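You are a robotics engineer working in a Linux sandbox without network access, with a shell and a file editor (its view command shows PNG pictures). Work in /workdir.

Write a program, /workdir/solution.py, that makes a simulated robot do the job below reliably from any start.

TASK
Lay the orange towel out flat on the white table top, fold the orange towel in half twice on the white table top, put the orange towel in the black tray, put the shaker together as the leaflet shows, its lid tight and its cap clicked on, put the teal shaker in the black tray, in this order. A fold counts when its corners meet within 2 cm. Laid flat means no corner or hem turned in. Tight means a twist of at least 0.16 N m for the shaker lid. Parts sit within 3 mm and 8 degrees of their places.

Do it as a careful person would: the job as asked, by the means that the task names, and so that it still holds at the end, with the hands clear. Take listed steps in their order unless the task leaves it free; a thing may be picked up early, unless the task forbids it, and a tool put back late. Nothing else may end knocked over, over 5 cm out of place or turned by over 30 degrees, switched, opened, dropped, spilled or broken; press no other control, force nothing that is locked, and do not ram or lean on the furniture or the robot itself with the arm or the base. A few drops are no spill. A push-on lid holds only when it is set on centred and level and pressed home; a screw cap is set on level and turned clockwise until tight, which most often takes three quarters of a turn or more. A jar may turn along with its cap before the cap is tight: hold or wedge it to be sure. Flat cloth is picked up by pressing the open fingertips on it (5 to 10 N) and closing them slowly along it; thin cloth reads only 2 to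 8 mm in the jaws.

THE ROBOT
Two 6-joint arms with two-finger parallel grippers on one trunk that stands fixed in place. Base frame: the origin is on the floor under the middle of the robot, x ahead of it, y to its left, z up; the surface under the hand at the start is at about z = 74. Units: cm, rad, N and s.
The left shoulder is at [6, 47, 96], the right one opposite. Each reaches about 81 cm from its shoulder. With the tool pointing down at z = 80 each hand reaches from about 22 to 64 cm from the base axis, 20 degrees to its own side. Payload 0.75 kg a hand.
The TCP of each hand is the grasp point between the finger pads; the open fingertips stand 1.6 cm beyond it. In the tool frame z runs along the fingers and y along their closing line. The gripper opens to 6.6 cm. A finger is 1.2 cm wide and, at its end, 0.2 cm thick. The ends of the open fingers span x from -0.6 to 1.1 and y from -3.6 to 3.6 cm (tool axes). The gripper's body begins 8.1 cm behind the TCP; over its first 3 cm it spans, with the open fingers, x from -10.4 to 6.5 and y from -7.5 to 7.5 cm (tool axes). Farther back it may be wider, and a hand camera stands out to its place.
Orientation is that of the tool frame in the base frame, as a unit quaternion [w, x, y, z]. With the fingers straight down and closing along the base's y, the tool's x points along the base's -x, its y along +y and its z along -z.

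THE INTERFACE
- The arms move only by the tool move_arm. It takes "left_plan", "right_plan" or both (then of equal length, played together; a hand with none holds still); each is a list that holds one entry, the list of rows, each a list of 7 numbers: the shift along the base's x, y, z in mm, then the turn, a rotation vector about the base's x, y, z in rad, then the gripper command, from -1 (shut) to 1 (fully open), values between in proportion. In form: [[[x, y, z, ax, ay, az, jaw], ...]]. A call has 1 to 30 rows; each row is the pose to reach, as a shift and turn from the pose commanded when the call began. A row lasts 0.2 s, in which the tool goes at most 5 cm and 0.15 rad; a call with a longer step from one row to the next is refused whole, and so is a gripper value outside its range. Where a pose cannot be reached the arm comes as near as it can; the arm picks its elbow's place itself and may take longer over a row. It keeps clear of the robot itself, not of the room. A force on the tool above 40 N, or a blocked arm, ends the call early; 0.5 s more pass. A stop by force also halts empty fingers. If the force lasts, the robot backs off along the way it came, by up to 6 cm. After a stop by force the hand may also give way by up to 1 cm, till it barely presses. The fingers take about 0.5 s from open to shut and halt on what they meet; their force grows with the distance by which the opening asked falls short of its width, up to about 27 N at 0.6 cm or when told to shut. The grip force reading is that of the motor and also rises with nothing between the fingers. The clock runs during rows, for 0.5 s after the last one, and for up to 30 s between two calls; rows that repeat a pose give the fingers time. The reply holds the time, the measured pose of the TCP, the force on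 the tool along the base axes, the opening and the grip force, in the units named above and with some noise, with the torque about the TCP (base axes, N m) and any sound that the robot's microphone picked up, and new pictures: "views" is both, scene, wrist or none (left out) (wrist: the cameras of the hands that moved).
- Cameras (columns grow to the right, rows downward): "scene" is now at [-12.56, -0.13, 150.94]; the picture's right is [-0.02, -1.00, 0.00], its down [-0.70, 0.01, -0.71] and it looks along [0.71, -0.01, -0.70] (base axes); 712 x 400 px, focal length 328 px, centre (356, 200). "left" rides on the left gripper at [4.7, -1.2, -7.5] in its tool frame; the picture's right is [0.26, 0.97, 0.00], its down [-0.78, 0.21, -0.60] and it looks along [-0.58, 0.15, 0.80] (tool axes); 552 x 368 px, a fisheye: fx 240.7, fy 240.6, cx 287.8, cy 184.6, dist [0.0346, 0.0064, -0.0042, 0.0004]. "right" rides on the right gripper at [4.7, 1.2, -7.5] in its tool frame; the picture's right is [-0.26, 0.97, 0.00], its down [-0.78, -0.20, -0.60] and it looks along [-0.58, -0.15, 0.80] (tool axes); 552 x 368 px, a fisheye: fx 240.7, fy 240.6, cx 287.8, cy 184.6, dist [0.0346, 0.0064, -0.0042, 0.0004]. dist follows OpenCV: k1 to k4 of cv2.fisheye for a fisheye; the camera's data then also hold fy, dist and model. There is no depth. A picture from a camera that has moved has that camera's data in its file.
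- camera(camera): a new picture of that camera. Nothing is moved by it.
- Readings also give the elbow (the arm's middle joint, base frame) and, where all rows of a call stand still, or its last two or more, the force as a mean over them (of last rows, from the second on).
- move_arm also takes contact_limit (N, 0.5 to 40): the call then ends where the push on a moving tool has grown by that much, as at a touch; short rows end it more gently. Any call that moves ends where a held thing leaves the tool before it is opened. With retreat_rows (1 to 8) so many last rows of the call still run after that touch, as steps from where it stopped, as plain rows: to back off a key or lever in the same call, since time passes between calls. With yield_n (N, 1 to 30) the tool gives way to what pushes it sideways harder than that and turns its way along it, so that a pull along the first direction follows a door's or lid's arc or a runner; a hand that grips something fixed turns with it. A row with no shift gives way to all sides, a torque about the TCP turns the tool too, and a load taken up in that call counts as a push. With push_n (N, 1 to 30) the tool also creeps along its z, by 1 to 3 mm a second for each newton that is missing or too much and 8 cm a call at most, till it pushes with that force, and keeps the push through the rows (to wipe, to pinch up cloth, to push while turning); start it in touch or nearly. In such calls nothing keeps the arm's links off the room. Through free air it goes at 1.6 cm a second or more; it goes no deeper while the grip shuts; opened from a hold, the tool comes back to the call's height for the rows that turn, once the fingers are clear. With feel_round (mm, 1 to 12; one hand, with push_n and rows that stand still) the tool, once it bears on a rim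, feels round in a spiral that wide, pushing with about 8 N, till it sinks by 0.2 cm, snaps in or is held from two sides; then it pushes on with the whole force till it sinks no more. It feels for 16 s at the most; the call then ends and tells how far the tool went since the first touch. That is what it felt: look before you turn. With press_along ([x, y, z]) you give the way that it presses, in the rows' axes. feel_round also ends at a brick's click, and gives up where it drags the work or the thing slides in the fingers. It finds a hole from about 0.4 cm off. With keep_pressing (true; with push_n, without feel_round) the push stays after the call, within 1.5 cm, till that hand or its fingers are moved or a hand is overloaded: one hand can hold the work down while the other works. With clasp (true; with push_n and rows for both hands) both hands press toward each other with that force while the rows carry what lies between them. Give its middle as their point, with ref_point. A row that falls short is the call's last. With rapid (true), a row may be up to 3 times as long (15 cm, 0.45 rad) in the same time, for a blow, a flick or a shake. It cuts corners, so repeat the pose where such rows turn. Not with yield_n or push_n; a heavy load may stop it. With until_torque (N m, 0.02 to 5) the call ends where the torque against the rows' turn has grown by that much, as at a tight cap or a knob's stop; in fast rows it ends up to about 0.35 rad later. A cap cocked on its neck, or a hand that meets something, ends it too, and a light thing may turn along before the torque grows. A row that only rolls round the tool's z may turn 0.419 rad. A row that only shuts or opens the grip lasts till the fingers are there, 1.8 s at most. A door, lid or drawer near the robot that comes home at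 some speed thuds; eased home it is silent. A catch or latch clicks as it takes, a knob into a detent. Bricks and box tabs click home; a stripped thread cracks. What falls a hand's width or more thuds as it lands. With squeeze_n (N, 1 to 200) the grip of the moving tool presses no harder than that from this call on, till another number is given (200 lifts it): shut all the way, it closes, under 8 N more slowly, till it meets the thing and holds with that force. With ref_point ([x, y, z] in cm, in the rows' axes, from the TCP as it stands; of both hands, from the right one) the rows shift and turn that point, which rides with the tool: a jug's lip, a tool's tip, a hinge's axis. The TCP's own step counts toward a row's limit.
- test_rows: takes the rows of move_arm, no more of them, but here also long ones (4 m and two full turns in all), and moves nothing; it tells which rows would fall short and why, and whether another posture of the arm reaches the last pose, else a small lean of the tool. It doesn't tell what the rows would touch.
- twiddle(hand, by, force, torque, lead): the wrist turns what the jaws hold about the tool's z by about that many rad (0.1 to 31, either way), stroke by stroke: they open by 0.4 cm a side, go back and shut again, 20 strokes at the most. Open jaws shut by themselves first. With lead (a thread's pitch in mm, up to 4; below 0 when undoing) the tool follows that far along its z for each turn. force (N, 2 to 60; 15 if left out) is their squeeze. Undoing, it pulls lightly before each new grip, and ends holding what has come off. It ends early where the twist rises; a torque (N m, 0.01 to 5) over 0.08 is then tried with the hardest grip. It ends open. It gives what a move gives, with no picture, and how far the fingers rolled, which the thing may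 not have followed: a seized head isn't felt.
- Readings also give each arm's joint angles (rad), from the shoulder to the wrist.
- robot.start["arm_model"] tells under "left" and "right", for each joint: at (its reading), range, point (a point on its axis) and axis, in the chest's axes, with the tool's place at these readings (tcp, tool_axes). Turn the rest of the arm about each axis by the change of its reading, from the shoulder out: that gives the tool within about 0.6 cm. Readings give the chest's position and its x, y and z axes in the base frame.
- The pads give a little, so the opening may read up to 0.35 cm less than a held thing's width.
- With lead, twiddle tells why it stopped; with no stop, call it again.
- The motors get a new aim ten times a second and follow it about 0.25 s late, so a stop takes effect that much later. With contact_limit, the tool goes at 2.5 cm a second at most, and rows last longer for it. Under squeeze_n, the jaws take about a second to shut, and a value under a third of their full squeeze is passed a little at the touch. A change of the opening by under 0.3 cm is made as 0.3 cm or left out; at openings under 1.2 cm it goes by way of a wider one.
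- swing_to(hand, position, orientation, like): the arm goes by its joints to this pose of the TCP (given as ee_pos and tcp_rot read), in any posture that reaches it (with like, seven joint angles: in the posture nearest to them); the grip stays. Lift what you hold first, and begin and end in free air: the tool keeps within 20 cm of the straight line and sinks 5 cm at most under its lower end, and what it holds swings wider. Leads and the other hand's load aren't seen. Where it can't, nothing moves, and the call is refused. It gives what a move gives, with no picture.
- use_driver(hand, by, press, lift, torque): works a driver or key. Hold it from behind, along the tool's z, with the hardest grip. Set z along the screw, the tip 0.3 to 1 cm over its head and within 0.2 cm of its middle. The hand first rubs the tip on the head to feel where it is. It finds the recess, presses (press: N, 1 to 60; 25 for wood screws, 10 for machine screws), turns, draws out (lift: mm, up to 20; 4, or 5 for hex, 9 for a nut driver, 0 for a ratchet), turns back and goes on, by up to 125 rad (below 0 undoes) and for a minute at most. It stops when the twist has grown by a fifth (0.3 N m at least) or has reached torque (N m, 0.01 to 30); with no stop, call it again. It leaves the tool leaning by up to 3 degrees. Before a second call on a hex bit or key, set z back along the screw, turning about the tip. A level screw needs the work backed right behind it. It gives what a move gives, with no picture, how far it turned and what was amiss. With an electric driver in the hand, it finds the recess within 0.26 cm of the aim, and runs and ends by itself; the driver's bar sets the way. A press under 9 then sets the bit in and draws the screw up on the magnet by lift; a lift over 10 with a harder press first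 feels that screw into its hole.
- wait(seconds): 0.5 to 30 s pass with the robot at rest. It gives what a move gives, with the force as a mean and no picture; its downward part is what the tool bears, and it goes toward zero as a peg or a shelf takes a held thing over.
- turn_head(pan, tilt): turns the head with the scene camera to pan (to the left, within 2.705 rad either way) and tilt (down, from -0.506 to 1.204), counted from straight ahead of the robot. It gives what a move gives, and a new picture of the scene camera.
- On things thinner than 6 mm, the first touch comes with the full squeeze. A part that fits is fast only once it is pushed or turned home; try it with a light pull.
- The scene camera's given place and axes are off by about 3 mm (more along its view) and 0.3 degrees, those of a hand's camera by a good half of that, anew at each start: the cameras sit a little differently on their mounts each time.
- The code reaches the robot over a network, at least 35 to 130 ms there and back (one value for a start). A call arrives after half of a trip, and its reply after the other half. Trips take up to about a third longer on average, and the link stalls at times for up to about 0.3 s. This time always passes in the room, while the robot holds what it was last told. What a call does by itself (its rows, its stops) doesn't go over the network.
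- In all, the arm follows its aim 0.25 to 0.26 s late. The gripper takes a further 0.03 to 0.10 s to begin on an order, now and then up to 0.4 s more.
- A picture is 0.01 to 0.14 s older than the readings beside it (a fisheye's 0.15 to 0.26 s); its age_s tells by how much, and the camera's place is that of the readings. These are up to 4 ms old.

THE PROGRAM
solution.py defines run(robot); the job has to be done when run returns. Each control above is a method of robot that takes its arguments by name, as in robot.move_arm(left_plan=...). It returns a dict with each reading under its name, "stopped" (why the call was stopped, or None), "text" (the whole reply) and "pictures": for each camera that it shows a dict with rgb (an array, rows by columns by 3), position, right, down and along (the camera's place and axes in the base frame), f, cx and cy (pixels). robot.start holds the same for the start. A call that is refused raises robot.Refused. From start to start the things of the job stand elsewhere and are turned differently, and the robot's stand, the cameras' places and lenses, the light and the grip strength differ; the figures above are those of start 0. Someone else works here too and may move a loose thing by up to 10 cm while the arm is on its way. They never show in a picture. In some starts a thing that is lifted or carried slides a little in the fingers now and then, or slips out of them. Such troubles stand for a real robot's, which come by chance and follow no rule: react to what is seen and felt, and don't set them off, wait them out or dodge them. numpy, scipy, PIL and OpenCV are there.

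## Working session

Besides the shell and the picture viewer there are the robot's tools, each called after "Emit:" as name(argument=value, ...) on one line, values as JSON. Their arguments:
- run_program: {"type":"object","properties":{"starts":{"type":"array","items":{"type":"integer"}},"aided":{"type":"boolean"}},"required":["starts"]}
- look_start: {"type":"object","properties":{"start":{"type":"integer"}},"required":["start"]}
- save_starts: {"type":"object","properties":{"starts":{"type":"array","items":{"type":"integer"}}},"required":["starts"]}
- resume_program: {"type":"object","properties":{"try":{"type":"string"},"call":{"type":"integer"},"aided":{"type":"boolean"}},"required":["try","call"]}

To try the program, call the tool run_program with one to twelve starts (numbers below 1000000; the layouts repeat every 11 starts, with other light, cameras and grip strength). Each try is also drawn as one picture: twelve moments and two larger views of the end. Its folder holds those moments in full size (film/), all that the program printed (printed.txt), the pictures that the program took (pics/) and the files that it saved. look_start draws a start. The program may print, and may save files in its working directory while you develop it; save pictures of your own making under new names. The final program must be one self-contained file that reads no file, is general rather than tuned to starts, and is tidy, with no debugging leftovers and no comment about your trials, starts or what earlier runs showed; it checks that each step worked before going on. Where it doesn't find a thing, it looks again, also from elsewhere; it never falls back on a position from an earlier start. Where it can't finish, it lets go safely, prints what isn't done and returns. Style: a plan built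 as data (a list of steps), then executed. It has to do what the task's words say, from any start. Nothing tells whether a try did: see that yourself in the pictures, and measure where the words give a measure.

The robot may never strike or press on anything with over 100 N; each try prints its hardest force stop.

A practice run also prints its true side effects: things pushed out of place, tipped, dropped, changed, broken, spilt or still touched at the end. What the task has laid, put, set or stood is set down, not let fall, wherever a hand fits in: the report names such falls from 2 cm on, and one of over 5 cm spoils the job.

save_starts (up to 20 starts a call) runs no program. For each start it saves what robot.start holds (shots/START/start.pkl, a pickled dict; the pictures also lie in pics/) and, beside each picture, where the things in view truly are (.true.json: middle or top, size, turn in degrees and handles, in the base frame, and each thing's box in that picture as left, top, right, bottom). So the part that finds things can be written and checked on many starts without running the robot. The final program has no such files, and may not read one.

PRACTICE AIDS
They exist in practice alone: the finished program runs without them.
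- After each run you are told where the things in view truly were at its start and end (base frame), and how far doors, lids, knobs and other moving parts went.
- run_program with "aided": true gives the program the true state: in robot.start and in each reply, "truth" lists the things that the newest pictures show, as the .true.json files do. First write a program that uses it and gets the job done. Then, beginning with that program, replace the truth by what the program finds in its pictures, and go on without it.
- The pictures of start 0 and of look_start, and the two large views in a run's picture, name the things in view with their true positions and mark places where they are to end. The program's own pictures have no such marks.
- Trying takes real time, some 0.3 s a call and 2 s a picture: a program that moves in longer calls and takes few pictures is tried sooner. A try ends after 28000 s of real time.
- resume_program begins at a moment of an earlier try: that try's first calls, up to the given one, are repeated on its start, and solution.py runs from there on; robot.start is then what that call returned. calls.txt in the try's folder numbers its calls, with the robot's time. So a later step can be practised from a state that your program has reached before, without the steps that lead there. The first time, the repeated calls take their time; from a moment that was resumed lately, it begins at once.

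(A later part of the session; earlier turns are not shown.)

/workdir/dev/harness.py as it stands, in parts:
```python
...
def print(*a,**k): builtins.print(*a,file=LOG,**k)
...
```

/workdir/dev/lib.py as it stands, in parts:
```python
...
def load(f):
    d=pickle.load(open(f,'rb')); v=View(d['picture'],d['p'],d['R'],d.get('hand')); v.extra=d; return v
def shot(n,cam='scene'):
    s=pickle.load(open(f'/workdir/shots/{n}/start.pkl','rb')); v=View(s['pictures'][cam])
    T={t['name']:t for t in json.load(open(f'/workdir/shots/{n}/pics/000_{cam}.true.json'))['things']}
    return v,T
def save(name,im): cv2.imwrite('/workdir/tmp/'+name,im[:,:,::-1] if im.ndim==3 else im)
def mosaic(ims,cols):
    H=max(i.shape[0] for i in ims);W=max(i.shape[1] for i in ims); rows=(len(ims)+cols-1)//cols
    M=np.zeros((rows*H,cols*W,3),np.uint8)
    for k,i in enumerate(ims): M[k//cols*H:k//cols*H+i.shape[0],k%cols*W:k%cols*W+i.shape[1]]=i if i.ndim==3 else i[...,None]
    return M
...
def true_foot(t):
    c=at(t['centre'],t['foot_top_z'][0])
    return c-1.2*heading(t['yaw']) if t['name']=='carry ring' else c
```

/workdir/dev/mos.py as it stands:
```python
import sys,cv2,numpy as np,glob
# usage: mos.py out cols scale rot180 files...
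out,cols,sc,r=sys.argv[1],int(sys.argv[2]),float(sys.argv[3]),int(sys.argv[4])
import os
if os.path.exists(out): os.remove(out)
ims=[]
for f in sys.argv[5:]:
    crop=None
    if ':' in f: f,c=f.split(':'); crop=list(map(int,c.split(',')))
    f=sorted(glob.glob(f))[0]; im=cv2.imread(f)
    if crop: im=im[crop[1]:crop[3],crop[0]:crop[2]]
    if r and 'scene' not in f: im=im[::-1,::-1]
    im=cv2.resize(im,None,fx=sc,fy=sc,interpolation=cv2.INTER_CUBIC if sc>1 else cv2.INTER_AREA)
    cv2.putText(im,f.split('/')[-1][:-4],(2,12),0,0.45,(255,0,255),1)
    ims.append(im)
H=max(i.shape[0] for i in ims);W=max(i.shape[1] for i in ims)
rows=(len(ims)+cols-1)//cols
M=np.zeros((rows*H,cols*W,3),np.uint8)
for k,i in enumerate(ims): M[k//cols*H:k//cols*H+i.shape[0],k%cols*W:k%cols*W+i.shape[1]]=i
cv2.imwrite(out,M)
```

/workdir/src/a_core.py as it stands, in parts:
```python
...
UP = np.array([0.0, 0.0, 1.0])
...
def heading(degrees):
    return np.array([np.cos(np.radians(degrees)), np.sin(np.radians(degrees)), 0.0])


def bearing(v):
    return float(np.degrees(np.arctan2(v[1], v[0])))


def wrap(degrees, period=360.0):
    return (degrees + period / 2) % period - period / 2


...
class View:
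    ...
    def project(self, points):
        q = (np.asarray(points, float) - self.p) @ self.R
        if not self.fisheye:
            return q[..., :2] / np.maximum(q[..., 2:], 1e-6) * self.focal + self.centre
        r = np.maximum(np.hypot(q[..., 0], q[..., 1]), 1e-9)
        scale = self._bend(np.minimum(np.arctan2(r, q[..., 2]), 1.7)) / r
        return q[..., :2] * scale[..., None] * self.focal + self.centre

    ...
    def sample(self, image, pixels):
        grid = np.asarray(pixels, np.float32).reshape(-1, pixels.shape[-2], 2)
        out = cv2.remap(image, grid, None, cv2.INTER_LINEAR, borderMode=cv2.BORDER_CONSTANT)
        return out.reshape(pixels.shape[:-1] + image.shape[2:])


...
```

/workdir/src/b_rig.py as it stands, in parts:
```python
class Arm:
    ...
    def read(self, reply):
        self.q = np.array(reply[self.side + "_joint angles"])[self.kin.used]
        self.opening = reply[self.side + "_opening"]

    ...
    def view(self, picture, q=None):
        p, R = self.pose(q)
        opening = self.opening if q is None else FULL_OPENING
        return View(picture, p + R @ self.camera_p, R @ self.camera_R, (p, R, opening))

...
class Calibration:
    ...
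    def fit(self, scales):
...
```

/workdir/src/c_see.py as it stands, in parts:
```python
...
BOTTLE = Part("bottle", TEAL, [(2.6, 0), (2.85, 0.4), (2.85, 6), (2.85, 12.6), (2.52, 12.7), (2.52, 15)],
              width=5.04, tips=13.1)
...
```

```bash
cd /workdir && sed -n '/checkpoint room/,$p' runs/037_start1/log.txt | grep -v "^left_\|^right_\|^chest\|^head\|^time\|^    [a-z]" | cut -c1-250; sed -n '/^16[0-9] /,/^20[0-9] /p' runs/037_start0/trace.txt | cut -c1-230 | head -32; ls runs/037_start0/v | grep png | tail -62 | tr '\n' ' '
```

```text
== checkpoint room call 125 t 233.1 real 216
>> stood c146 shaker [36.7  5.4] z[74.0, 89.0] y-80 t0 L [36.22  5.29 92.43] 6.59 R [ 25.19 -55.23 104.29] 6.59 F [1.3, -1.3, -3.9] [-0.01, -0.12, 0.08]
place [36.47  5.27 74.  ]
swung [ 1.04  0.26  2.25  0.01 -0.79 -0.04] [31.77 -3.27 95.98]
scene [35.97  5.3  74.  ]
right fit [36.62  5.24 74.  ] (np.float64(0.9821205821205822), np.float64(0.874467454025778))
right fit [36.5   5.27 74.  ] (np.float64(0.9859134147181208), np.float64(0.8107790969165705))
>> held c162 shaker [36.7  5.4] z[74.0, 89.0] y-80 t0 L [34.29 21.5  97.88] 6.59 R [36.56  5.41 81.42] 5.58 F [4.4, -2.7, 0.2] [0.01, 0.07, 0.05]
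== checkpoint held call 163 t 281.0 real 262
   mouth 2dof [36.48  5.31] 4dof [36.45  5.36] axis [-1.43  1.43] (np.float64(0.979296066252588), np.float64(0.5256342081391348))
>> picked c178 shaker [36.8  5.5] z[74.0, 89.0] y-80 t0 | ball [50.5 35.9] z[75.4, 79.0] y-148 t0 L [50.41 35.61 76.18] 3.6 R [36.58  5.45 81.3 ] 5.58 F [0.5, 0.3, -5.3] [0.06, -0.1, -0.01]
   in hand ball [0.31 0.02 2.32] 2dof [ 0.39 -0.05  2.32] 4dof [ 0.29 -0.09  2.92] tilt [-4.08 -0.  ] (np.float64(0.6910667299314153), np.float64(0.877633807254539))
>> over c189 shaker [36.8  5.5] z[74.0, 89.0] y-80 t0 | ball [36.8  5.5] z[89.6, 93.3] y-118 t1 L [36.55  5.26 90.29] 3.6 R [36.71  5.44 81.37] 5.58 F [-0.3, 0.3, -4.1] [-0.11, -0.02, -0.04]
   miss [-0.02 -0.02  0.07]
   lowered to 14.4 miss [-0.01  0.16  0.04]
>> low c191 shaker [36.8  5.5] z[74.0, 89.0] y-80 t0 | ball [36.7  5.6] z[88.4, 92.1] y-118 t1 L [36.57  5.44 89.16] 3.6 R [36.71  5.44 81.37] 5.58 F [-0.2, -0.2, 3.0] [0.05, 0.09, -0.06]
   [193] move_arm: heard: thud
>> left c196 shaker [36.8  5.5] z[74.0, 89.0] y-80 t0 | ball [36.7  5.6] z[74.4, 78.0] y-118 t0 L [36.4   5.75 91.24] 6.55 R [36.71  5.44 81.37] 5.58 F [5.8, -8.8, 0.0] [0.07, 0.0, -0.09]
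   mouth 2dof [36.58  5.47] 4dof [36.58  5.52] axis [-0.09  1.43] (np.float64(0.9749393694421988), np.float64(0.4888876257602455))
== checkpoint ball call 198 t 325.0 real 336
>> picked c220 shaker [36.8  5.5] z[74.0, 89.0] y-80 t0 | ring [36.74 23.88] z[75.4, 76.2] y37 t0 L [36.46 23.81 75.47] 5.9 R [36.73  5.43 81.37] 5.58 F [3.3, -1.6, -4.7] [-0.07, -0.04, -0.03]
   in hand ring [ 0.03 -0.    1.65] 2dof [0.14 0.04 1.65] 4dof [0.14 0.04 1.65] tilt [ 1.07 -0.  ] (np.float64(0.7767487470037046), np.float64(0.8402304581463631))
>> over c231 shaker [36.8  5.5] z[74.0, 89.0] y-80 t0 | ring [36.73  5.47] z[89.6, 90.4] y-13 t0 L [36.39  5.43 89.58] 5.9 R [36.73  5.43 81.37] 5.58 F [2.5, -4.0, -2.9] [-0.03, 0.07, 0.09]
   miss [-0.09 -0.15  0.03]
   lowered to 14.5 miss [-0.   -0.02  0.11]
>> low c233 shaker [36.8  5.5] z[74.0, 89.0] y-80 t0 | ring [36.73  5.57] z[88.3, 90.0] y-13 t5 L [36.49  5.55 88.65] 5.9 R [36.73  5.43 81.37] 5.58 F [1.0, -2.8, 4.5] [0.07, 0.01, 0.07]
   lowered to 12.6 miss [ 0.02 -0.06  0.28]
>> low c236 shaker [36.8  5.5] z[74.0, 89.0] y-80 t0 | ring [36.83  5.55] z[86.7, 88.0] y-12 t3 L [36.51  5.52 86.92] 5.9 R [36.71  5.44 81.37] 5.58 F [-2.5, 1.9, 4.1] [-0.02, -0.04, 0.04]
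>> left c241 shaker [36.8  5.5] z[74.0, 89.0] y-80 t0 | ring [36.83  5.45] z[86.8, 87.6] y-12 t0 L [36.32  5.87 91.38] 6.59 R [36.71  5.44 81.37] 5.58 F [-1.7, 1.8, -2.8] [-0.03, -0.06, -0.06]
   mouth 2dof [36.64  5.37] 4dof [36.61  5.43] axis [-0.09  1.43] (np.float64(0.9696314102564103), np.float64(0.3635485287659201))
== checkpoint ring call 243 t 377.6 real 421
>> picked c258 shaker [36.8  5.5] z[74.0, 89.0] y-80 t0 | strainer [29.  27.4] z[75.5, 77.8] y-95 t0 L [29.03 27.25 76.76] 1.04 R [36.73  5.43 81.37] 5.58 F [0.2, 0.1, -6.0] [-0.01, -0.06, -0.09]
   in hand strainer [0.48 0.06 2.84] 2dof [0.49 0.02 2.84] 4dof [0.47 0.02 2.84] tilt [ 1.5 -0. ] (np.float64(0.7408310474448847), np.float64(0.5088088010170987))
>> over c269 shaker [36.8  5.5] z[74.0, 89.0] y-80 t0 | strainer [36.8  5.5] z[89.3, 91.6] y-112 t0 L [36.75  5.27 90.6 ] 1.08 R [36.73  5.43 81.37] 5.58 F [1.1, -2.6, -3.9] [0.05, -0.02, -0.11]
   miss [ 0.02  0.04 -0.14]
   lowered to 14.0 miss [ 0.03 -0.04  0.19]
>> low c271 shaker [36.8  5.5] z[74.0, 89.0] y-80 t0 | strainer [36.8  5.5] z[88.2, 90.4] y-112 t0 L [36.76  5.17 89.42] 1.08 R [36.73  5.43 81.37] 5.58 F [3.1, -3.2, 6.8] [0.24, 0.06, 0.05]
>> left c276 shaker [36.8  5.5] z[74.0, 89.0] y-80 t0 | strainer [36.8  5.4] z[88.2, 90.4] y-112 t0 L [36.92  5.14 92.91] 6.59 R [36.73  5.43 81.37] 5.58 F [-6.9, 11.1, -2.2] [-0.09, 0.0, -0.09]
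   mouth 2dof [36.62  5.24] 4dof [36.62  5.31] axis [-0.9   1.43] (np.float64(0.6588235294117647), np.float64(0.003036907356461467))
== checkpoint strainer call 278 t 417.9 real 492
>> picked c293 shaker [36.8  5.5] z[74.0, 89.0] y-80 t0 | lid [55.4 30.7] z[75.5, 80.3] y71 t0 L [55.09 30.58 79.36] 2.05 R [36.73  5.43 81.37] 5.58 F [1.0, -0.5, -5.2] [0.02, -0.06, -0.1]
   in hand lid [ 0.27 -0.09  5.49] 2dof [-0.03  0.02  5.49] 4dof [-0.06  0.06  5.64] tilt [0.43 0.  ] (np.float64(0.9216982517996181), np.float64(0.6799361038565886))
>> over c304 shaker [36.8  5.4] z[74.0, 89.0] y-80 t0 | lid [36.6  5.7] z[90.6, 95.4] y30 t1 L [36.26  5.76 94.41] 2.02 R [36.73  5.43 81.37] 5.58 F [-2.2, 2.8, 1.2] [-0.07, -0.07, -0.08]
   miss [-0.2   0.27 -0.28]
   lowered to 14.5 miss [-0.03 -0.02  0.44]
>> low c306 shaker [36.9  5.4] z[74.0, 89.0] y-80 t0 | lid [36.8  5.5] z[89.1, 93.9] y31 t1 L [36.39  5.5  92.83] 2.05 R [36.86  5.35 81.37] 5.58 F [3.2, -5.1, 11.3] [0.19, -0.07, -0.04]
   lowered to 13.5 miss [ 0.1  -0.02  0.65]
>> low c309 shaker [36.9  5.4] z[74.0, 89.0] y-80 t0 | lid [36.9  5.4] z[88.4, 93.1] y30 t0 L [36.53  5.49 92.04] 2.05 R [36.73  5.43 81.37] 5.58 F [0.4, -0.3, 10.7] [0.17, 0.04, -0.13]
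   lowered to 12.9 miss [ 0.15 -0.08  1.25]
>> low c312 shaker [36.9  5.4] z[74.0, 89.0] y-80 t0 | lid [36.9  5.4] z[88.3, 93.1] y30 t0 L [36.58  5.42 92.04] 2.05 R [36.86  5.35 81.37] 5.58 F [2.2, -2.6, 17.7] [0.2, 0.15, -0.07]
== checkpoint lidon call 313 t 456.3 real 581
   [314] twiddle STOPPED: the arm has no room for the strokes
   [314] twiddle: fingers rolled: 2.67 | strokes: 5
fingers rolled: 2.67
strokes: 5
stopped: the arm has no room for the strokes
>> twiddled c315 shaker [36.9  5.4] z[74.0, 89.0] y-80 t0 | ring [37.03  5.37] z[86.8, 87.6] y-13 t0 | lid [37.   5.4] z[88.2, 92.9] y-121 t0 L [36.77  5.27 92.11] 2.09 R [36.83  5.37 81.37] 5.58 F [3.0, -4.2, 2.4] [0.03, 0.12, 0.06]
   [317] twiddle STOPPED: the arm has no room for the strokes
   [317] twiddle: fingers rolled: 0.279 | strokes: 3
fingers rolled: 0.279
strokes: 3
stopped: the arm has no room for the strokes
>> twiddled c318 shaker [36.9  5.4] z[74.0, 89.1] y-80 t1 | ring [36.93  5.47] z[86.8, 87.7] y-13 t1 | lid [36.9  5.5] z[88.1, 92.9] y-137 t1 L [36.73  5.47 92.23] 2.09 R [36.73  5.43 81.37] 5.58 F [2.1, -3.6, 0.5] [0.07, 0.01, 0.09]
>> left c323 shaker [36.9  5.4] z[74.0, 89.1] y-80 t1 | lid [36.9  5.5] z[88.1, 92.9] y-137 t1 L [36.8   5.38 93.85] 6.55 R [36.73  5.43 81.37] 5.58 F [-6.7, 8.2, -1.6] [-0.15, -0.04, -0.06]
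== checkpoint lid call 324 t 512.4 real 719
>> picked c342 shaker [36.9  5.4] z[74.0, 89.0] y-80 t0 | cap [28.  35.5] z[75.7, 77.3] y79 t0 L [28.16 35.28 76.29] 2.84 R [36.73  5.43 81.37] 5.58 F [-0.1, -0.1, -6.0] [-0.03, -0.07, -0.04]
   in hand cap [ 0.71 -0.04  2.25] 2dof [0.6  0.05 2.25] 4dof [0.52 0.03 2.38] tilt [ 4.72 -0.  ] (np.float64(0.9871812543073742), np.float64(0.8598253015627786))
>> over c353 shaker [36.9  5.4] z[74.0, 89.0] y-80 t0 | cap [36.9  5.4] z[92.6, 94.2] y53 t0 L [36.84  4.97 93.15] 2.84 R [36.73  5.43 81.37] 5.58 F [6.0, -7.3, -1.2] [0.05, 0.12, -0.09]
   miss [ 0.06 -0.03 -0.11]
   lowered to 17.2 miss [ 0.02 -0.04  0.46]
>> low c355 shaker [36.9  5.4] z[74.0, 89.0] y-80 t0 | cap [36.8  5.4] z[91.7, 93.4] y53 t1 L [36.8   4.95 92.32] 2.84 R [36.73  5.43 81.37] 5.58 F [-2.2, 4.5, 6.3] [0.03, -0.1, -0.07]
   [357] move_arm: heard: snap
   lowered to 16.4 miss [ 0.14 -0.07  1.18]
>> low c358 shaker [36.9  5.4] z[74.0, 89.0] y-80 t0 | cap [36.9  5.3] z[91.6, 93.2] y53 t0 L [36.94  4.91 92.23] 2.84 R [36.86  5.35 81.37] 5.58 F [2.8, -2.2, 15.3] [0.27, 0.25, 0.05]
   lowered to 15.4 miss [ 0.22 -0.18  2.03]
>> low c361 shaker [36.9  5.3] z[74.0, 89.0] y-80 t1 | cap [37.   5.2] z[91.6, 93.3] y53 t1 L [37.04  4.77 92.08] 2.84 R [36.86  5.35 81.37] 5.58 F [0.6, 0.8, 20.5] [0.37, 0.1, -0.07]
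   [363] move_arm: left hand out of reach, approached as far as the arm can: row 1 (row 1: the arm can't take that pose from this posture; short by 0.0 cm and 0.052 rad)
>> left c366 shaker [36.9  5.3] z[74.0, 89.0] y-80 t0 | cap [36.9  5.3] z[91.6, 93.3] y53 t0 L [36.83  4.81 94.76] 6.55 R [36.85  5.37 81.41] 5.58 F [-6.3, 11.1, -2.9] [-0.1, 0.01, -0.09]
== checkpoint cap call 367 t 563.5 real 835
>> push c370 shaker [37.   5.3] z[74.0, 89.0] y-80 t0 | lid [37.   5.3] z[88.1, 92.9] y-137 t0 | cap [37.   5.2] z[91.6, 93.3] y53 t1 L [36.99  4.69 93.28] 0.0 R [36.88  5.31 81.29] 5.58 F [2.7, -4.8, 15.3] [0.29, 0.12, -0.03]
>> push c372 shaker [37.   5.3] z[74.0, 89.1] y-80 t1 | lid [37.1  5.2] z[88.1, 92.9] y-137 t1 | cap [37.1  5.2] z[91.6, 93.3] y53 t1 L [37.07  4.59 93.23] 0.0 R [36.91  5.3  81.29] 5.58 F [-3.9, 4.7, 18.3] [0.17, 0.17, -0.12]
>> push c374 shaker [37.1  5.2] z[74.0, 89.1] y-80 t1 | lid [37.2  5. ] z[88.1, 92.9] y-137 t1 | cap [37.2  5. ] z[91.6, 93.3] y53 t1 L [37.27  4.38 93.36] 0.0 R [37.02  5.24 81.33] 5.54 F [-5.9, 7.7, 22.0] [0.24, 0.09, -0.09]
>> push c376 shaker [37.2  5.1] z[74.0, 89.2] y-80 t2 | lid [37.4  4.9] z[88.1, 93.0] y-137 t2 | cap [37.4  4.8] z[91.6, 93.4] y53 t2 L [37.42  4.18 93.33] 0.0 R [37.15  5.16 81.33] 5.54 F [2.2, -1.8, 33.4] [0.49, 0.29, 0.0]
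>> end c379 shaker [37.2  5.2] z[74.0, 89.1] y-80 t1 | ball [36.8  5.6] z[74.4, 78.0] y-118 t0 | ring [37.23  5.05] z[86.7, 87.7] y-12 t1 | strainer [36.9  5.5] z[88.2, 90.4] y-109 t1 | lid [37.2  5. ] z[88.1, 93.0] y-137 t1 | cap [37.2  5. ] z[91.7,
161 move_arm t277.2 l tips [34.07 21.59 97.99] z [ 0.01 -0.01 -1.  ] o 6.55 F [3.4, -4.3, 0.3] r tips [36.79  6.38 80.84] z [ 0.49  0.85 -0.18] o 5.56 F [1.8, 0.3, -0.1]
164 move_arm t279.5 l tips [36.18  5.12 91.76] z [ 0.   -0.01 -1.  ] o 6.55 F [-8.2, 10.9, -2.3] r tips [36.79  6.38 80.84] z [ 0.49  0.85 -0.18] o 5.56 F [1.1, 0.4, 0.0]
166 move_arm t280.8 l tips [36.06  5.12 95.3 ] z [-0. -0. -1.] o 6.55 F [0.7, -0.1, -4.5] r tips [36.68  6.44 80.84] z [ 0.49  0.85 -0.18] o 5.56 F [1.2, -0.5, -0.2]
167 move_arm t284.8 l tips [28.33 27.94 80.97] z [-0. -0. -1.] o 6.55 F [1.0, -1.5, 2.5] r tips [36.72  6.51 80.97] z [ 0.49  0.85 -0.17] o 5.56 F [1.4, 0.8, -3.8]
169 move_arm t286.2 l tips [28.12 28.12 78.17] z [ 0.    0.01 -1.  ] o 6.55 F [0.8, 0.1, 3.1] r tips [36.72  6.51 80.97] z [ 0.49  0.85 -0.17] o 5.56 F [-0.2, -0.3, -3.9]
170 move_arm t287.1 l tips [28.05 27.9  78.31] z [ 0. -0. -1.] o 6.55 F [5.8, -5.1, -3.4] r tips [36.72  6.51 80.97] z [ 0.49  0.85 -0.17] o 5.56 F [1.3, -0.3, -3.5]
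172 move_arm t288.2 l tips [28.17 28.03 78.15] z [-0.  0. -1.] o 6.05 F [-5.6, 3.0, 1.4] r tips [36.72  6.51 80.97] z [ 0.49  0.85 -0.17] o 5.56 F [0.0, 1.0, -3.7]
173 move_arm t289.2 l tips [28.09 28.08 78.33] z [-0.  0. -1.] o 6.05 F [4.8, -3.5, -3.6] r tips [36.74  6.54 81.09] z [ 0.49  0.85 -0.17] o 5.56 F [1.6, 1.2, -3.3]
174 move_arm t290.2 l tips [28.01 28.01 78.34] z [-0.  0. -1.] o 6.05 F [7.1, -3.2, -3.6] r tips [36.74  6.54 81.09] z [ 0.49  0.85 -0.17] o 5.56 F [0.7, -0.5, -3.5]
175 move_arm t292.2 l tips [27.97 27.98 74.6 ] z [-0. -0. -1.] o 6.05 F [1.1, -1.1, 4.0] r tips [36.63  6.6  81.09] z [ 0.49  0.85 -0.17] o 5.56 F [1.1, 0.5, -3.0]
176 move_arm t293.1 l tips [28.15 27.83 74.88] z [ 0. -0. -1.] o 6.05 F [0.6, -0.8, -4.9] r tips [36.63  6.6  81.09] z [ 0.49  0.85 -0.17] o 5.56 F [1.6, 0.3, -3.4]
177 move_arm t294.1 l tips [27.9  28.11 74.58] z [-0.01  0.01 -1.  ] o 6.05 F [1.5, -1.6, 1.5] r tips [36.63  6.6  81.09] z [ 0.49  0.85 -0.17] o 5.56 F [0.7, 0.0, -3.1]
178 move_arm t295.1 l tips [28.16 28.05 74.78] z [ 0. -0. -1.] o 6.05 F [5.3, -4.5, -5.1] r tips [36.63  6.6  81.09] z [ 0.49  0.85 -0.17] o 5.56 F [0.7, 0.9, -3.5]
179 move_arm t297.0 l tips [28.03 28.1  74.78] z [-0. -0. -1.] o 3.56 F [3.9, -2.3, 0.1] r tips [36.66  6.65 81.16] z [ 0.49  0.85 -0.17] o 5.56 F [0.7, 1.5, -3.1]
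180 move_arm t298.2 l tips [28.07 28.03 76.28] z [ 0.   -0.01 -1.  ] o 3.56 F [-2.5, 0.8, -4.9] r tips [36.66  6.65 81.16] z [ 0.49  0.85 -0.17] o 5.56 F [1.4, -0.1, -3.1]
182 move_arm t303.2 l tips [46.17 12.45 76.3 ] z [-0.  0. -1.] o 3.56 F [0.9, -0.1, 3.2] r tips [36.67  6.68 81.29] z [ 0.49  0.85 -0.17] o 5.56 F [1.1, 0.6, -2.9]
183 move_arm t306.4 l tips [46.3  12.48 91.14] z [-0. -0. -1.] o 3.56 F [0.1, 0.2, -4.8] r tips [36.67  6.68 81.29] z [ 0.49  0.85 -0.17] o 5.56 F [1.1, 1.1, -1.9]
185 move_arm t309.4 l tips [36.28  5.08 91.23] z [ 0.   -0.01 -1.  ] o 3.56 F [7.7, -9.9, -1.1] r tips [36.67  6.68 81.29] z [ 0.49  0.85 -0.17] o 5.56 F [-0.2, 0.7, -2.2]
186 move_arm t310.3 l tips [36.3   5.12 90.38] z [ 0.   -0.01 -1.  ] o 3.56 F [0.8, -1.6, 3.0] r tips [36.69  6.7  81.41] z [ 0.49  0.85 -0.17] o 5.56 F [0.4, 1.0, -2.6]
187 move_arm t311.3 l tips [36.22  5.17 90.13] z [-0. -0. -1.] o 3.56 F [-8.5, 10.8, -2.4] r tips [36.69  6.7  81.41] z [ 0.49  0.85 -0.17] o 5.56 F [0.5, 0.5, -3.0]
188 move_arm t312.2 l tips [36.3   4.98 90.18] z [-0.   -0.01 -1.  ] o 3.56 F [1.1, -0.7, -4.4] r tips [36.69  6.7  81.41] z [ 0.49  0.85 -0.17] o 5.56 F [-0.1, 0.8, -2.3]
189 move_arm t313.2 l tips [36.32  5.03 90.35] z [ 0.01 -0.01 -1.  ] o 3.56 F [0.9, -0.7, -3.6] r tips [36.69  6.7  81.41] z [ 0.49  0.85 -0.17] o 5.56 F [1.3, 1.5, -3.1]
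193 move_arm t315.2 l tips [36.23  4.97 89.21] z [-0. -0. -1.] o 3.56 F [2.2, -2.5, 3.5] r tips [36.72  6.68 81.41] z [ 0.49  0.85 -0.17] o 5.56 F [-0.4, 0.3, -2.2]
196 move_arm t327.1 l tips [36.27  4.9  89.26] z [ 0.   -0.01 -1.  ] o 3.82 F [2.6, -3.6, 1.2] r tips [36.68  6.62 81.3 ] z [ 0.49  0.85 -0.17] o 5.56 F [0.5, -0.9, -2.7]
197 move_arm t328.7 l tips [36.3   5.3  90.46] z [-0.01  0.01 -1.  ] o 4.03 F [-3.6, 4.0, -11.8] r tips [36.87  6.95 82.52] z [ 0.5   0.86 -0.14] o 5.56 F [0.0, -1.8, 5.7]
198 move_arm t329.6 l tips [36.44  5.31 90.4 ] z [ 0.   -0.01 -1.  ] o 4.05 F [11.2, -14.1, -5.7] r tips [36.97  6.88 82.45] z [ 0.5   0.86 -0.14] o 5.56 F [0.5, -1.6, 2.9]
202 move_arm t331.1 l tips [36.58  5.14 96.38] z [ 0.   -0.03 -1.  ] o 6.61 F [-1.7, 2.2, -5.1] r tips [37.01  6.91 82.44] z [ 0.5   0.86 -0.15] o 5.56 F [0.5, 0.7, 1.0]
040_low_scene.png 041_left_c231.png 042_low_scene.png 043_left_c234.png 044_left_scene.png 045_right_c239.png 046_left_c240.png 047_left_c243.png 048_left_c248.png 049_left_c251.png 050_left_c253.png 051_picked_scene.png 052_left_c262.png 053_left_c268.png 054_right_c269.png 055_over_scene.png 056_low_scene.png 057_left_c273.png 058_left_scene.png 059_right_c278.png 060_left_c279.png 061_left_c282.png 062_left_c287.png 063_picked_scene.png 064_left_c298.png 065_left_c303.png 066_right_c304.png 067_over_scene.png 068_low_scene.png 069_left_c308.png 070_low_scene.png 071_left_c311.png 072_low_scene.png 073_left_c314.png 074_twiddled_scene.png 075_left_c317.png 076_twiddled_scene.png 077_left_c320.png 078_left_scene.png 079_right_c325.png 080_left_c326.png 081_left_c330.png 082_left_c332.png 083_picked_scene.png 084_left_c343.png 085_left_c349.png 086_right_c350.png 087_over_scene.png 088_low_scene.png 089_left_c354.png 090_low_scene.png 091_left_c357.png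 092_low_scene.png 093_left_c360.png 094_left_scene.png 095_right_c365.png 096_push_scene.png 097_push_scene.png 098_push_scene.png 099_push_scene.png 100_end_scene.png 101_right_c378.png 
```

```bash
cd /workdir
ls runs/037_start1/v | grep png | tail -92 | tr '\n' ' '; V=runs/037_start1/v; python3 dev/mos.py tmp/m.png 4 0.7 1 $V/*right_c15[0-9]*.png $V/*left_c16[5-6].png $V/*left_c187.png $V/*left_c19[0-8].png $V/*left_c22[9].png $V/*left_c23[0-9].png $V/*left_c243.png $V/*left_c278.png $V/*right_c277.png $V/*left_c325.png $V/*right_c380.png
```

```text
010_left_c127.png 011_left_c129.png 012_left_c145.png 013_stood_scene.png 014_scene_c151.png 015_right_c152.png 016_right_c155.png 017_right_c160.png 018_held_scene.png 019_right_c163.png 020_left_c165.png 021_left_c168.png 022_left_c171.png 023_picked_scene.png 024_left_c181.png 025_left_c187.png 026_right_c188.png 027_over_scene.png 028_low_scene.png 029_left_c192.png 030_left_scene.png 031_right_c197.png 032_left_c198.png 033_left_c201.png 034_left_c204.png 035_left_c207.png 036_left_c210.png 037_picked_scene.png 038_left_c223.png 039_left_c229.png 040_right_c230.png 041_over_scene.png 042_low_scene.png 043_left_c234.png 044_low_scene.png 045_left_c237.png 046_left_scene.png 047_right_c242.png 048_left_c243.png 049_left_c246.png 050_left_c249.png 051_picked_scene.png 052_left_c261.png 053_left_c267.png 054_right_c268.png 055_over_scene.png 056_low_scene.png 057_left_c272.png 058_left_scene.png 059_right_c277.png 060_left_c278.png 061_left_c280.png 062_left_c282.png 063_picked_scene.png 064_left_c296.png 065_left_c302.png 066_right_c303.png 067_over_scene.png 068_low_scene.png 069_left_c307.png 070_low_scene.png 071_left_c310.png 072_low_scene.png 073_left_c313.png 074_twiddled_scene.png 075_left_c316.png 076_twiddled_scene.png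 077_left_c319.png 078_left_scene.png 079_right_c324.png 080_left_c325.png 081_left_c329.png 082_left_c331.png 083_picked_scene.png 084_left_c345.png 085_left_c351.png 086_right_c352.png 087_over_scene.png 088_low_scene.png 089_left_c356.png 090_low_scene.png 091_left_c359.png 092_low_scene.png 093_left_c362.png 094_left_scene.png 095_right_c367.png 096_push_scene.png 097_push_scene.png 098_push_scene.png 099_push_scene.png 100_end_scene.png 101_right_c380.png 
```

```bash
cd /workdir && V=runs/037_start1/v; python3 dev/mos.py tmp/m.png 4 0.7 1 $(for n in 015 016 019 020 025 029 032 039 043 048 053 060 065 073 080 085 047 059 079 101; do ls $V/${n}_*.png; done)
```

```text
(no output)
```

View /workdir/tmp/m.png

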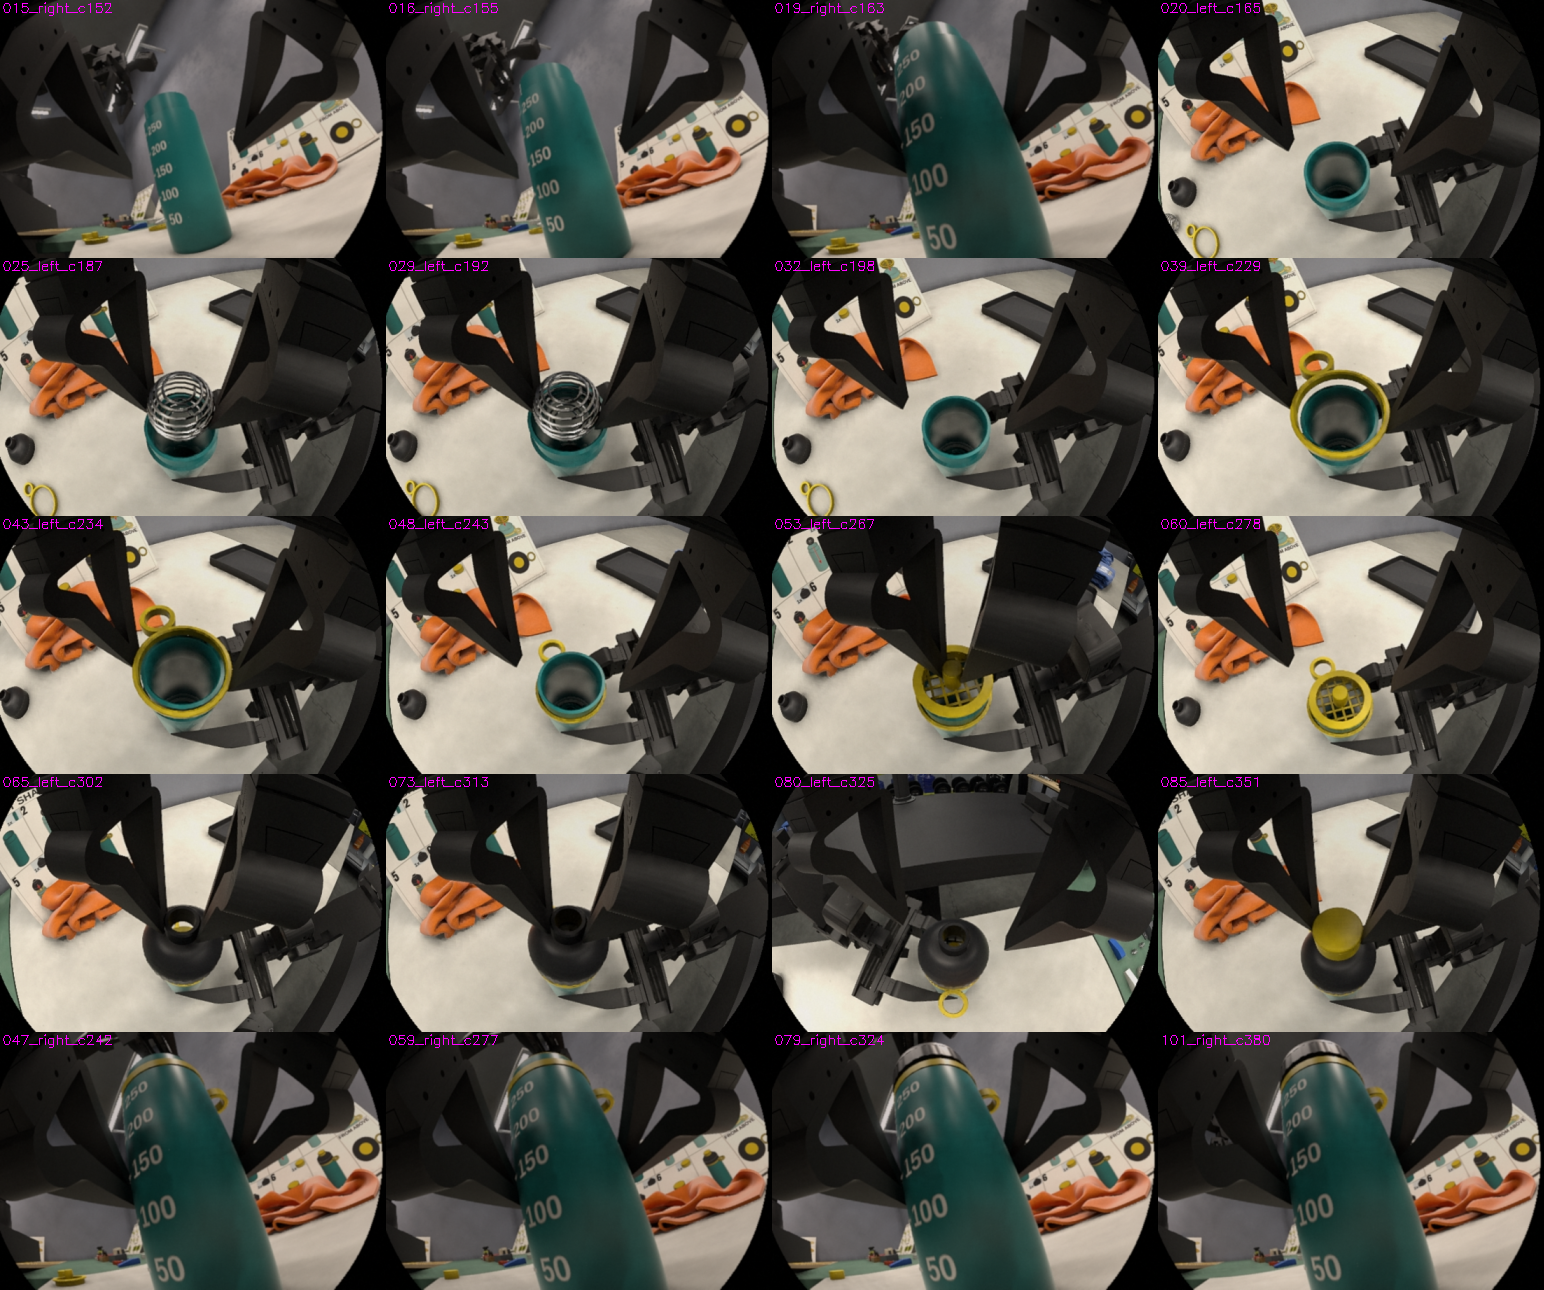

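```bash
cd /workdir && cat > tmp/t.py <<'E'
exec(open('/workdir/dev/lib.py').read())
def unwrap(v,foot,yaw):
    bs=np.arange(-180,0,1.0)+yaw; hs=np.arange(14,0,-.05)
    pts=foot+2.85*np.array([heading(b) for b in bs])[None]+hs[:,None,None]*UP
    return v.sample(v.rgb,v.project(pts))
ims=[]
for f,yaw in (('037_start1/v/015',-80),('037_start1/v/016',-80),('037_start0/v/015',-110),('037_start0/v/016',-110),('037_start1/v/014',-80),('037_start0/v/014',-110)):
    v=load(glob.glob('/workdir/runs/'+f+'*.pkl')[0]); foot=BOTTLE.fit(v,np.array([36.3,5.2,74]))[0]; ims.append(unwrap(v,foot,yaw))
for n in range(10):
    v,T=shot(n); t=T['teal shaker']; foot=BOTTLE.fit(v,true_foot(t))[0]; ims.append(unwrap(v,foot,t['yaw'])); print(t['yaw'],end=' ')
save('m.png',mosaic(ims,8))
E
python3 tmp/t.py
```

```text
-106.0 -70.0 -54.0 -91.0 -92.0 -69.0 -68.0 -81.0 -94.0 -95.0 
```

View /workdir/tmp/m.png

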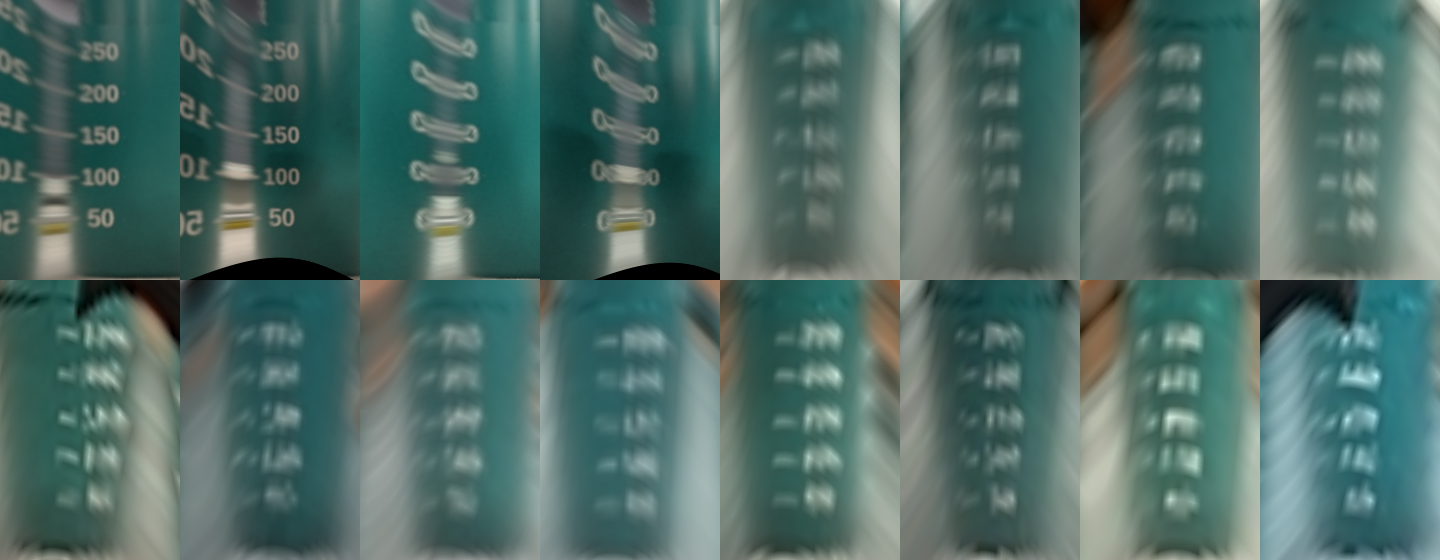

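```bash
cd /workdir && cat > tmp/t.py <<'E'
exec(open('/workdir/dev/lib.py').read())
def print_bearing(view, foot):
    bearings, heights = bearing(view.p - foot) + np.arange(-66, 67), np.arange(2.05, 12.5, 0.1)
    wall = foot + BOTTLE.radius * np.array([heading(b) for b in bearings]) + heights[:, None, None] * UP
    red = view.sample(view.rgb[..., 0].astype(np.float32), view.project(wall))
    rows = np.cos(2 * np.pi * (heights - 3.1) / 2.09) @ (red - ndimage.gaussian_filter1d(red, 10, axis=0))
    score = ndimage.gaussian_filter1d(rows, 13, mode="constant")
    return float(bearings[np.argmax(score)]), score.max()
for f,yaw in (('037_start1/v/015',-80),('037_start1/v/016',-80),('037_start1/v/019',-80),('037_start0/v/015',-110),('037_start0/v/016',-110),('037_start1/v/014',-80),('037_start0/v/014',-110)):
    v=load(glob.glob('/workdir/runs/'+f+'*.pkl')[0]); foot=BOTTLE.fit(v,np.array([36.3,5.2,74]))[0]; b,s=print_bearing(v,foot); print(f,round(wrap(b-yaw)),round(s))
for n in range(20):
    v,T=shot(n); t=T['teal shaker']; foot=BOTTLE.fit(v,true_foot(t))[0]; b,s=print_bearing(v,foot); print(t['yaw'],round(wrap(b-t['yaw'])),round(s),end=' | ')
E
python3 tmp/t.py; echo; grep -n "STOPPED\|heard\|slid\|slip" runs/02[2-9]*/log.txt runs/03*/log.txt | grep -v "force on the tool" | cut -c1-210 | head -50
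```

```text
037_start1/v/015 -81 1941
037_start1/v/016 -80 1573
037_start1/v/019 -83 1269
037_start0/v/015 -71 1128
037_start0/v/016 -71 1009
037_start1/v/014 -81 964
037_start0/v/014 -77 950
-106.0 -80 1050 | -70.0 -81 618 | -54.0 -80 1565 | -91.0 -79 1233 | -92.0 -79 1077 | -69.0 -81 583 | -68.0 -79 1827 | -81.0 -77 1288 | -94.0 -80 1256 | -95.0 -81 1551 | -69.0 -83 827 | -106.0 -77 296 | -70.0 -79 669 | -54.0 -91 718 | -91.0 -78 1056 | -92.0 -79 1153 | -69.0 -81 318 | -68.0 -83 1649 | -81.0 -81 438 | -94.0 -81 775 | 
runs/024_start0/log.txt:22:   [131] move_arm STOPPED: stopped in row 6 (right hand): the held thing left the tool; the commanded pose is now the measured one
runs/024_start0/log.txt:30:   [153] move_arm STOPPED: stopped in row 9 (left hand): the held thing left the tool; the commanded pose is now the measured one
runs/024_start2/log.txt:74:   [236] move_arm STOPPED: stopped in row 8 (right hand): the held thing left the tool; the commanded pose is now the measured one
runs/024_start2/log.txt:75:TROUBLE the towel slipped from the fingers
runs/024_start4/log.txt:23:   [172] move_arm STOPPED: stopped in row 4 (right hand): the held thing left the tool; the commanded pose is now the measured one
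runs/024_start4/log.txt:44:   [214] move_arm STOPPED: stopped in row 4 (right hand): the held thing left the tool; the commanded pose is now the measured one
runs/024_start4/log.txt:52:   [236] move_arm STOPPED: stopped in row 3 (left hand): the held thing left the tool; the commanded pose is now the measured one
runs/024_start5/log.txt:11:   [92] move_arm STOPPED: stopped in row 3 (left hand): the held thing left the tool; the commanded pose is now the measured one
runs/024_start5/log.txt:40:   [221] move_arm STOPPED: stopped in row 7 (left hand): the held thing left the tool; the commanded pose is now the measured one
runs/024_start5/log.txt:60:   [266] move_arm STOPPED: stopped in row 5 (right hand): the held thing left the tool; the commanded pose is now the measured one
runs/024_start6/log.txt:46:   [199] move_arm STOPPED: stopped in row 2 (right hand): the held thing left the tool; the commanded pose is now the measured one
runs/024_start6/log.txt:54:   [221] move_arm STOPPED: stopped in row 5 (right hand): the held thing left the tool; the commanded pose is now the measured one
runs/024_start6/log.txt:66:   [251] move_arm STOPPED: stopped in row 5 (left hand): the held thing left the tool; the commanded pose is now the measured one
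runs/026_start0/log.txt:26:   [140] move_arm STOPPED: stopped in row 4 (left hand): the held thing left the tool; the commanded pose is now the measured one
runs/026_start1/log.txt:20:   [132] move_arm STOPPED: stopped in row 4 (right hand): the held thing left the tool; the commanded pose is now the measured one
runs/026_start5/log.txt:46:   [179] move_arm STOPPED: stopped in row 5 (left hand): the held thing left the tool; the commanded pose is now the measured one
runs/026_start5/log.txt:62:   [212] move_arm STOPPED: stopped in row 3 (left hand): the held thing left the tool; the commanded pose is now the measured one
runs/026_start5/log.txt:75:   [244] move_arm STOPPED: stopped in row 4 (left hand): the held thing left the tool; the commanded pose is now the measured one
runs/026_start5/log.txt:76:   [245] move_arm STOPPED: stopped in row 3 (left hand): the held thing left the tool; the commanded pose is now the measured one
runs/026_start6/log.txt:72:   [266] move_arm STOPPED: stopped in row 3 (right hand): the held thing left the tool; the commanded pose is now the measured one
runs/026_start8/log.txt:20:   [131] move_arm STOPPED: stopped in row 8 (right hand): the held thing left the tool; the commanded pose is now the measured one
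runs/027_start0/log.txt:44:   [209] move_arm STOPPED: stopped in row 8 (right hand): the held thing left the tool; the commanded pose is now the measured one
runs/027_start2/log.txt:55:   [248] move_arm STOPPED: stopped in row 3 (right hand): the held thing left the tool; the commanded pose is now the measured one
runs/027_start5/log.txt:56:   [286] move_arm STOPPED: stopped in row 8 (right hand): the held thing left the tool; the commanded pose is now the measured one
runs/027_start6/log.txt:54:   [260] move_arm STOPPED: stopped in row 2 (right hand): the held thing left the tool; the commanded pose is now the measured one
runs/027_start7/log.txt:34:   [178] move_arm STOPPED: stopped in row 9 (right hand): the held thing left the tool; the commanded pose is now the measured one
runs/027_start7/log.txt:55:   [241] move_arm STOPPED: stopped in row 6 (right hand): the held thing left the tool; the commanded pose is now the measured one
runs/027_start7/log.txt:56:   [242] move_arm STOPPED: stopped in row 3 (right hand): the held thing left the tool; the commanded pose is now the measured one
runs/027_start8/log.txt:55:   [260] move_arm STOPPED: stopped in row 2 (right hand): the held thing left the tool; the commanded pose is now the measured one
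runs/027_start8/log.txt:56:   [261] move_arm STOPPED: stopped in row 3 (left hand): the held thing left the tool; the commanded pose is now the measured one
runs/037_start0/log.txt:58:   [315] twiddle STOPPED: the arm has no room for the strokes
runs/037_start0/log.txt:118:   [355] move_arm: heard: snap
runs/037_start1/log.txt:24:   [193] move_arm: heard: thud
runs/037_start1/log.txt:59:   [314] twiddle STOPPED: the arm has no room for the strokes
runs/037_start1/log.txt:85:   [317] twiddle STOPPED: the arm has no room for the strokes
runs/037_start1/log.txt:119:   [357] move_arm: heard: snap
```

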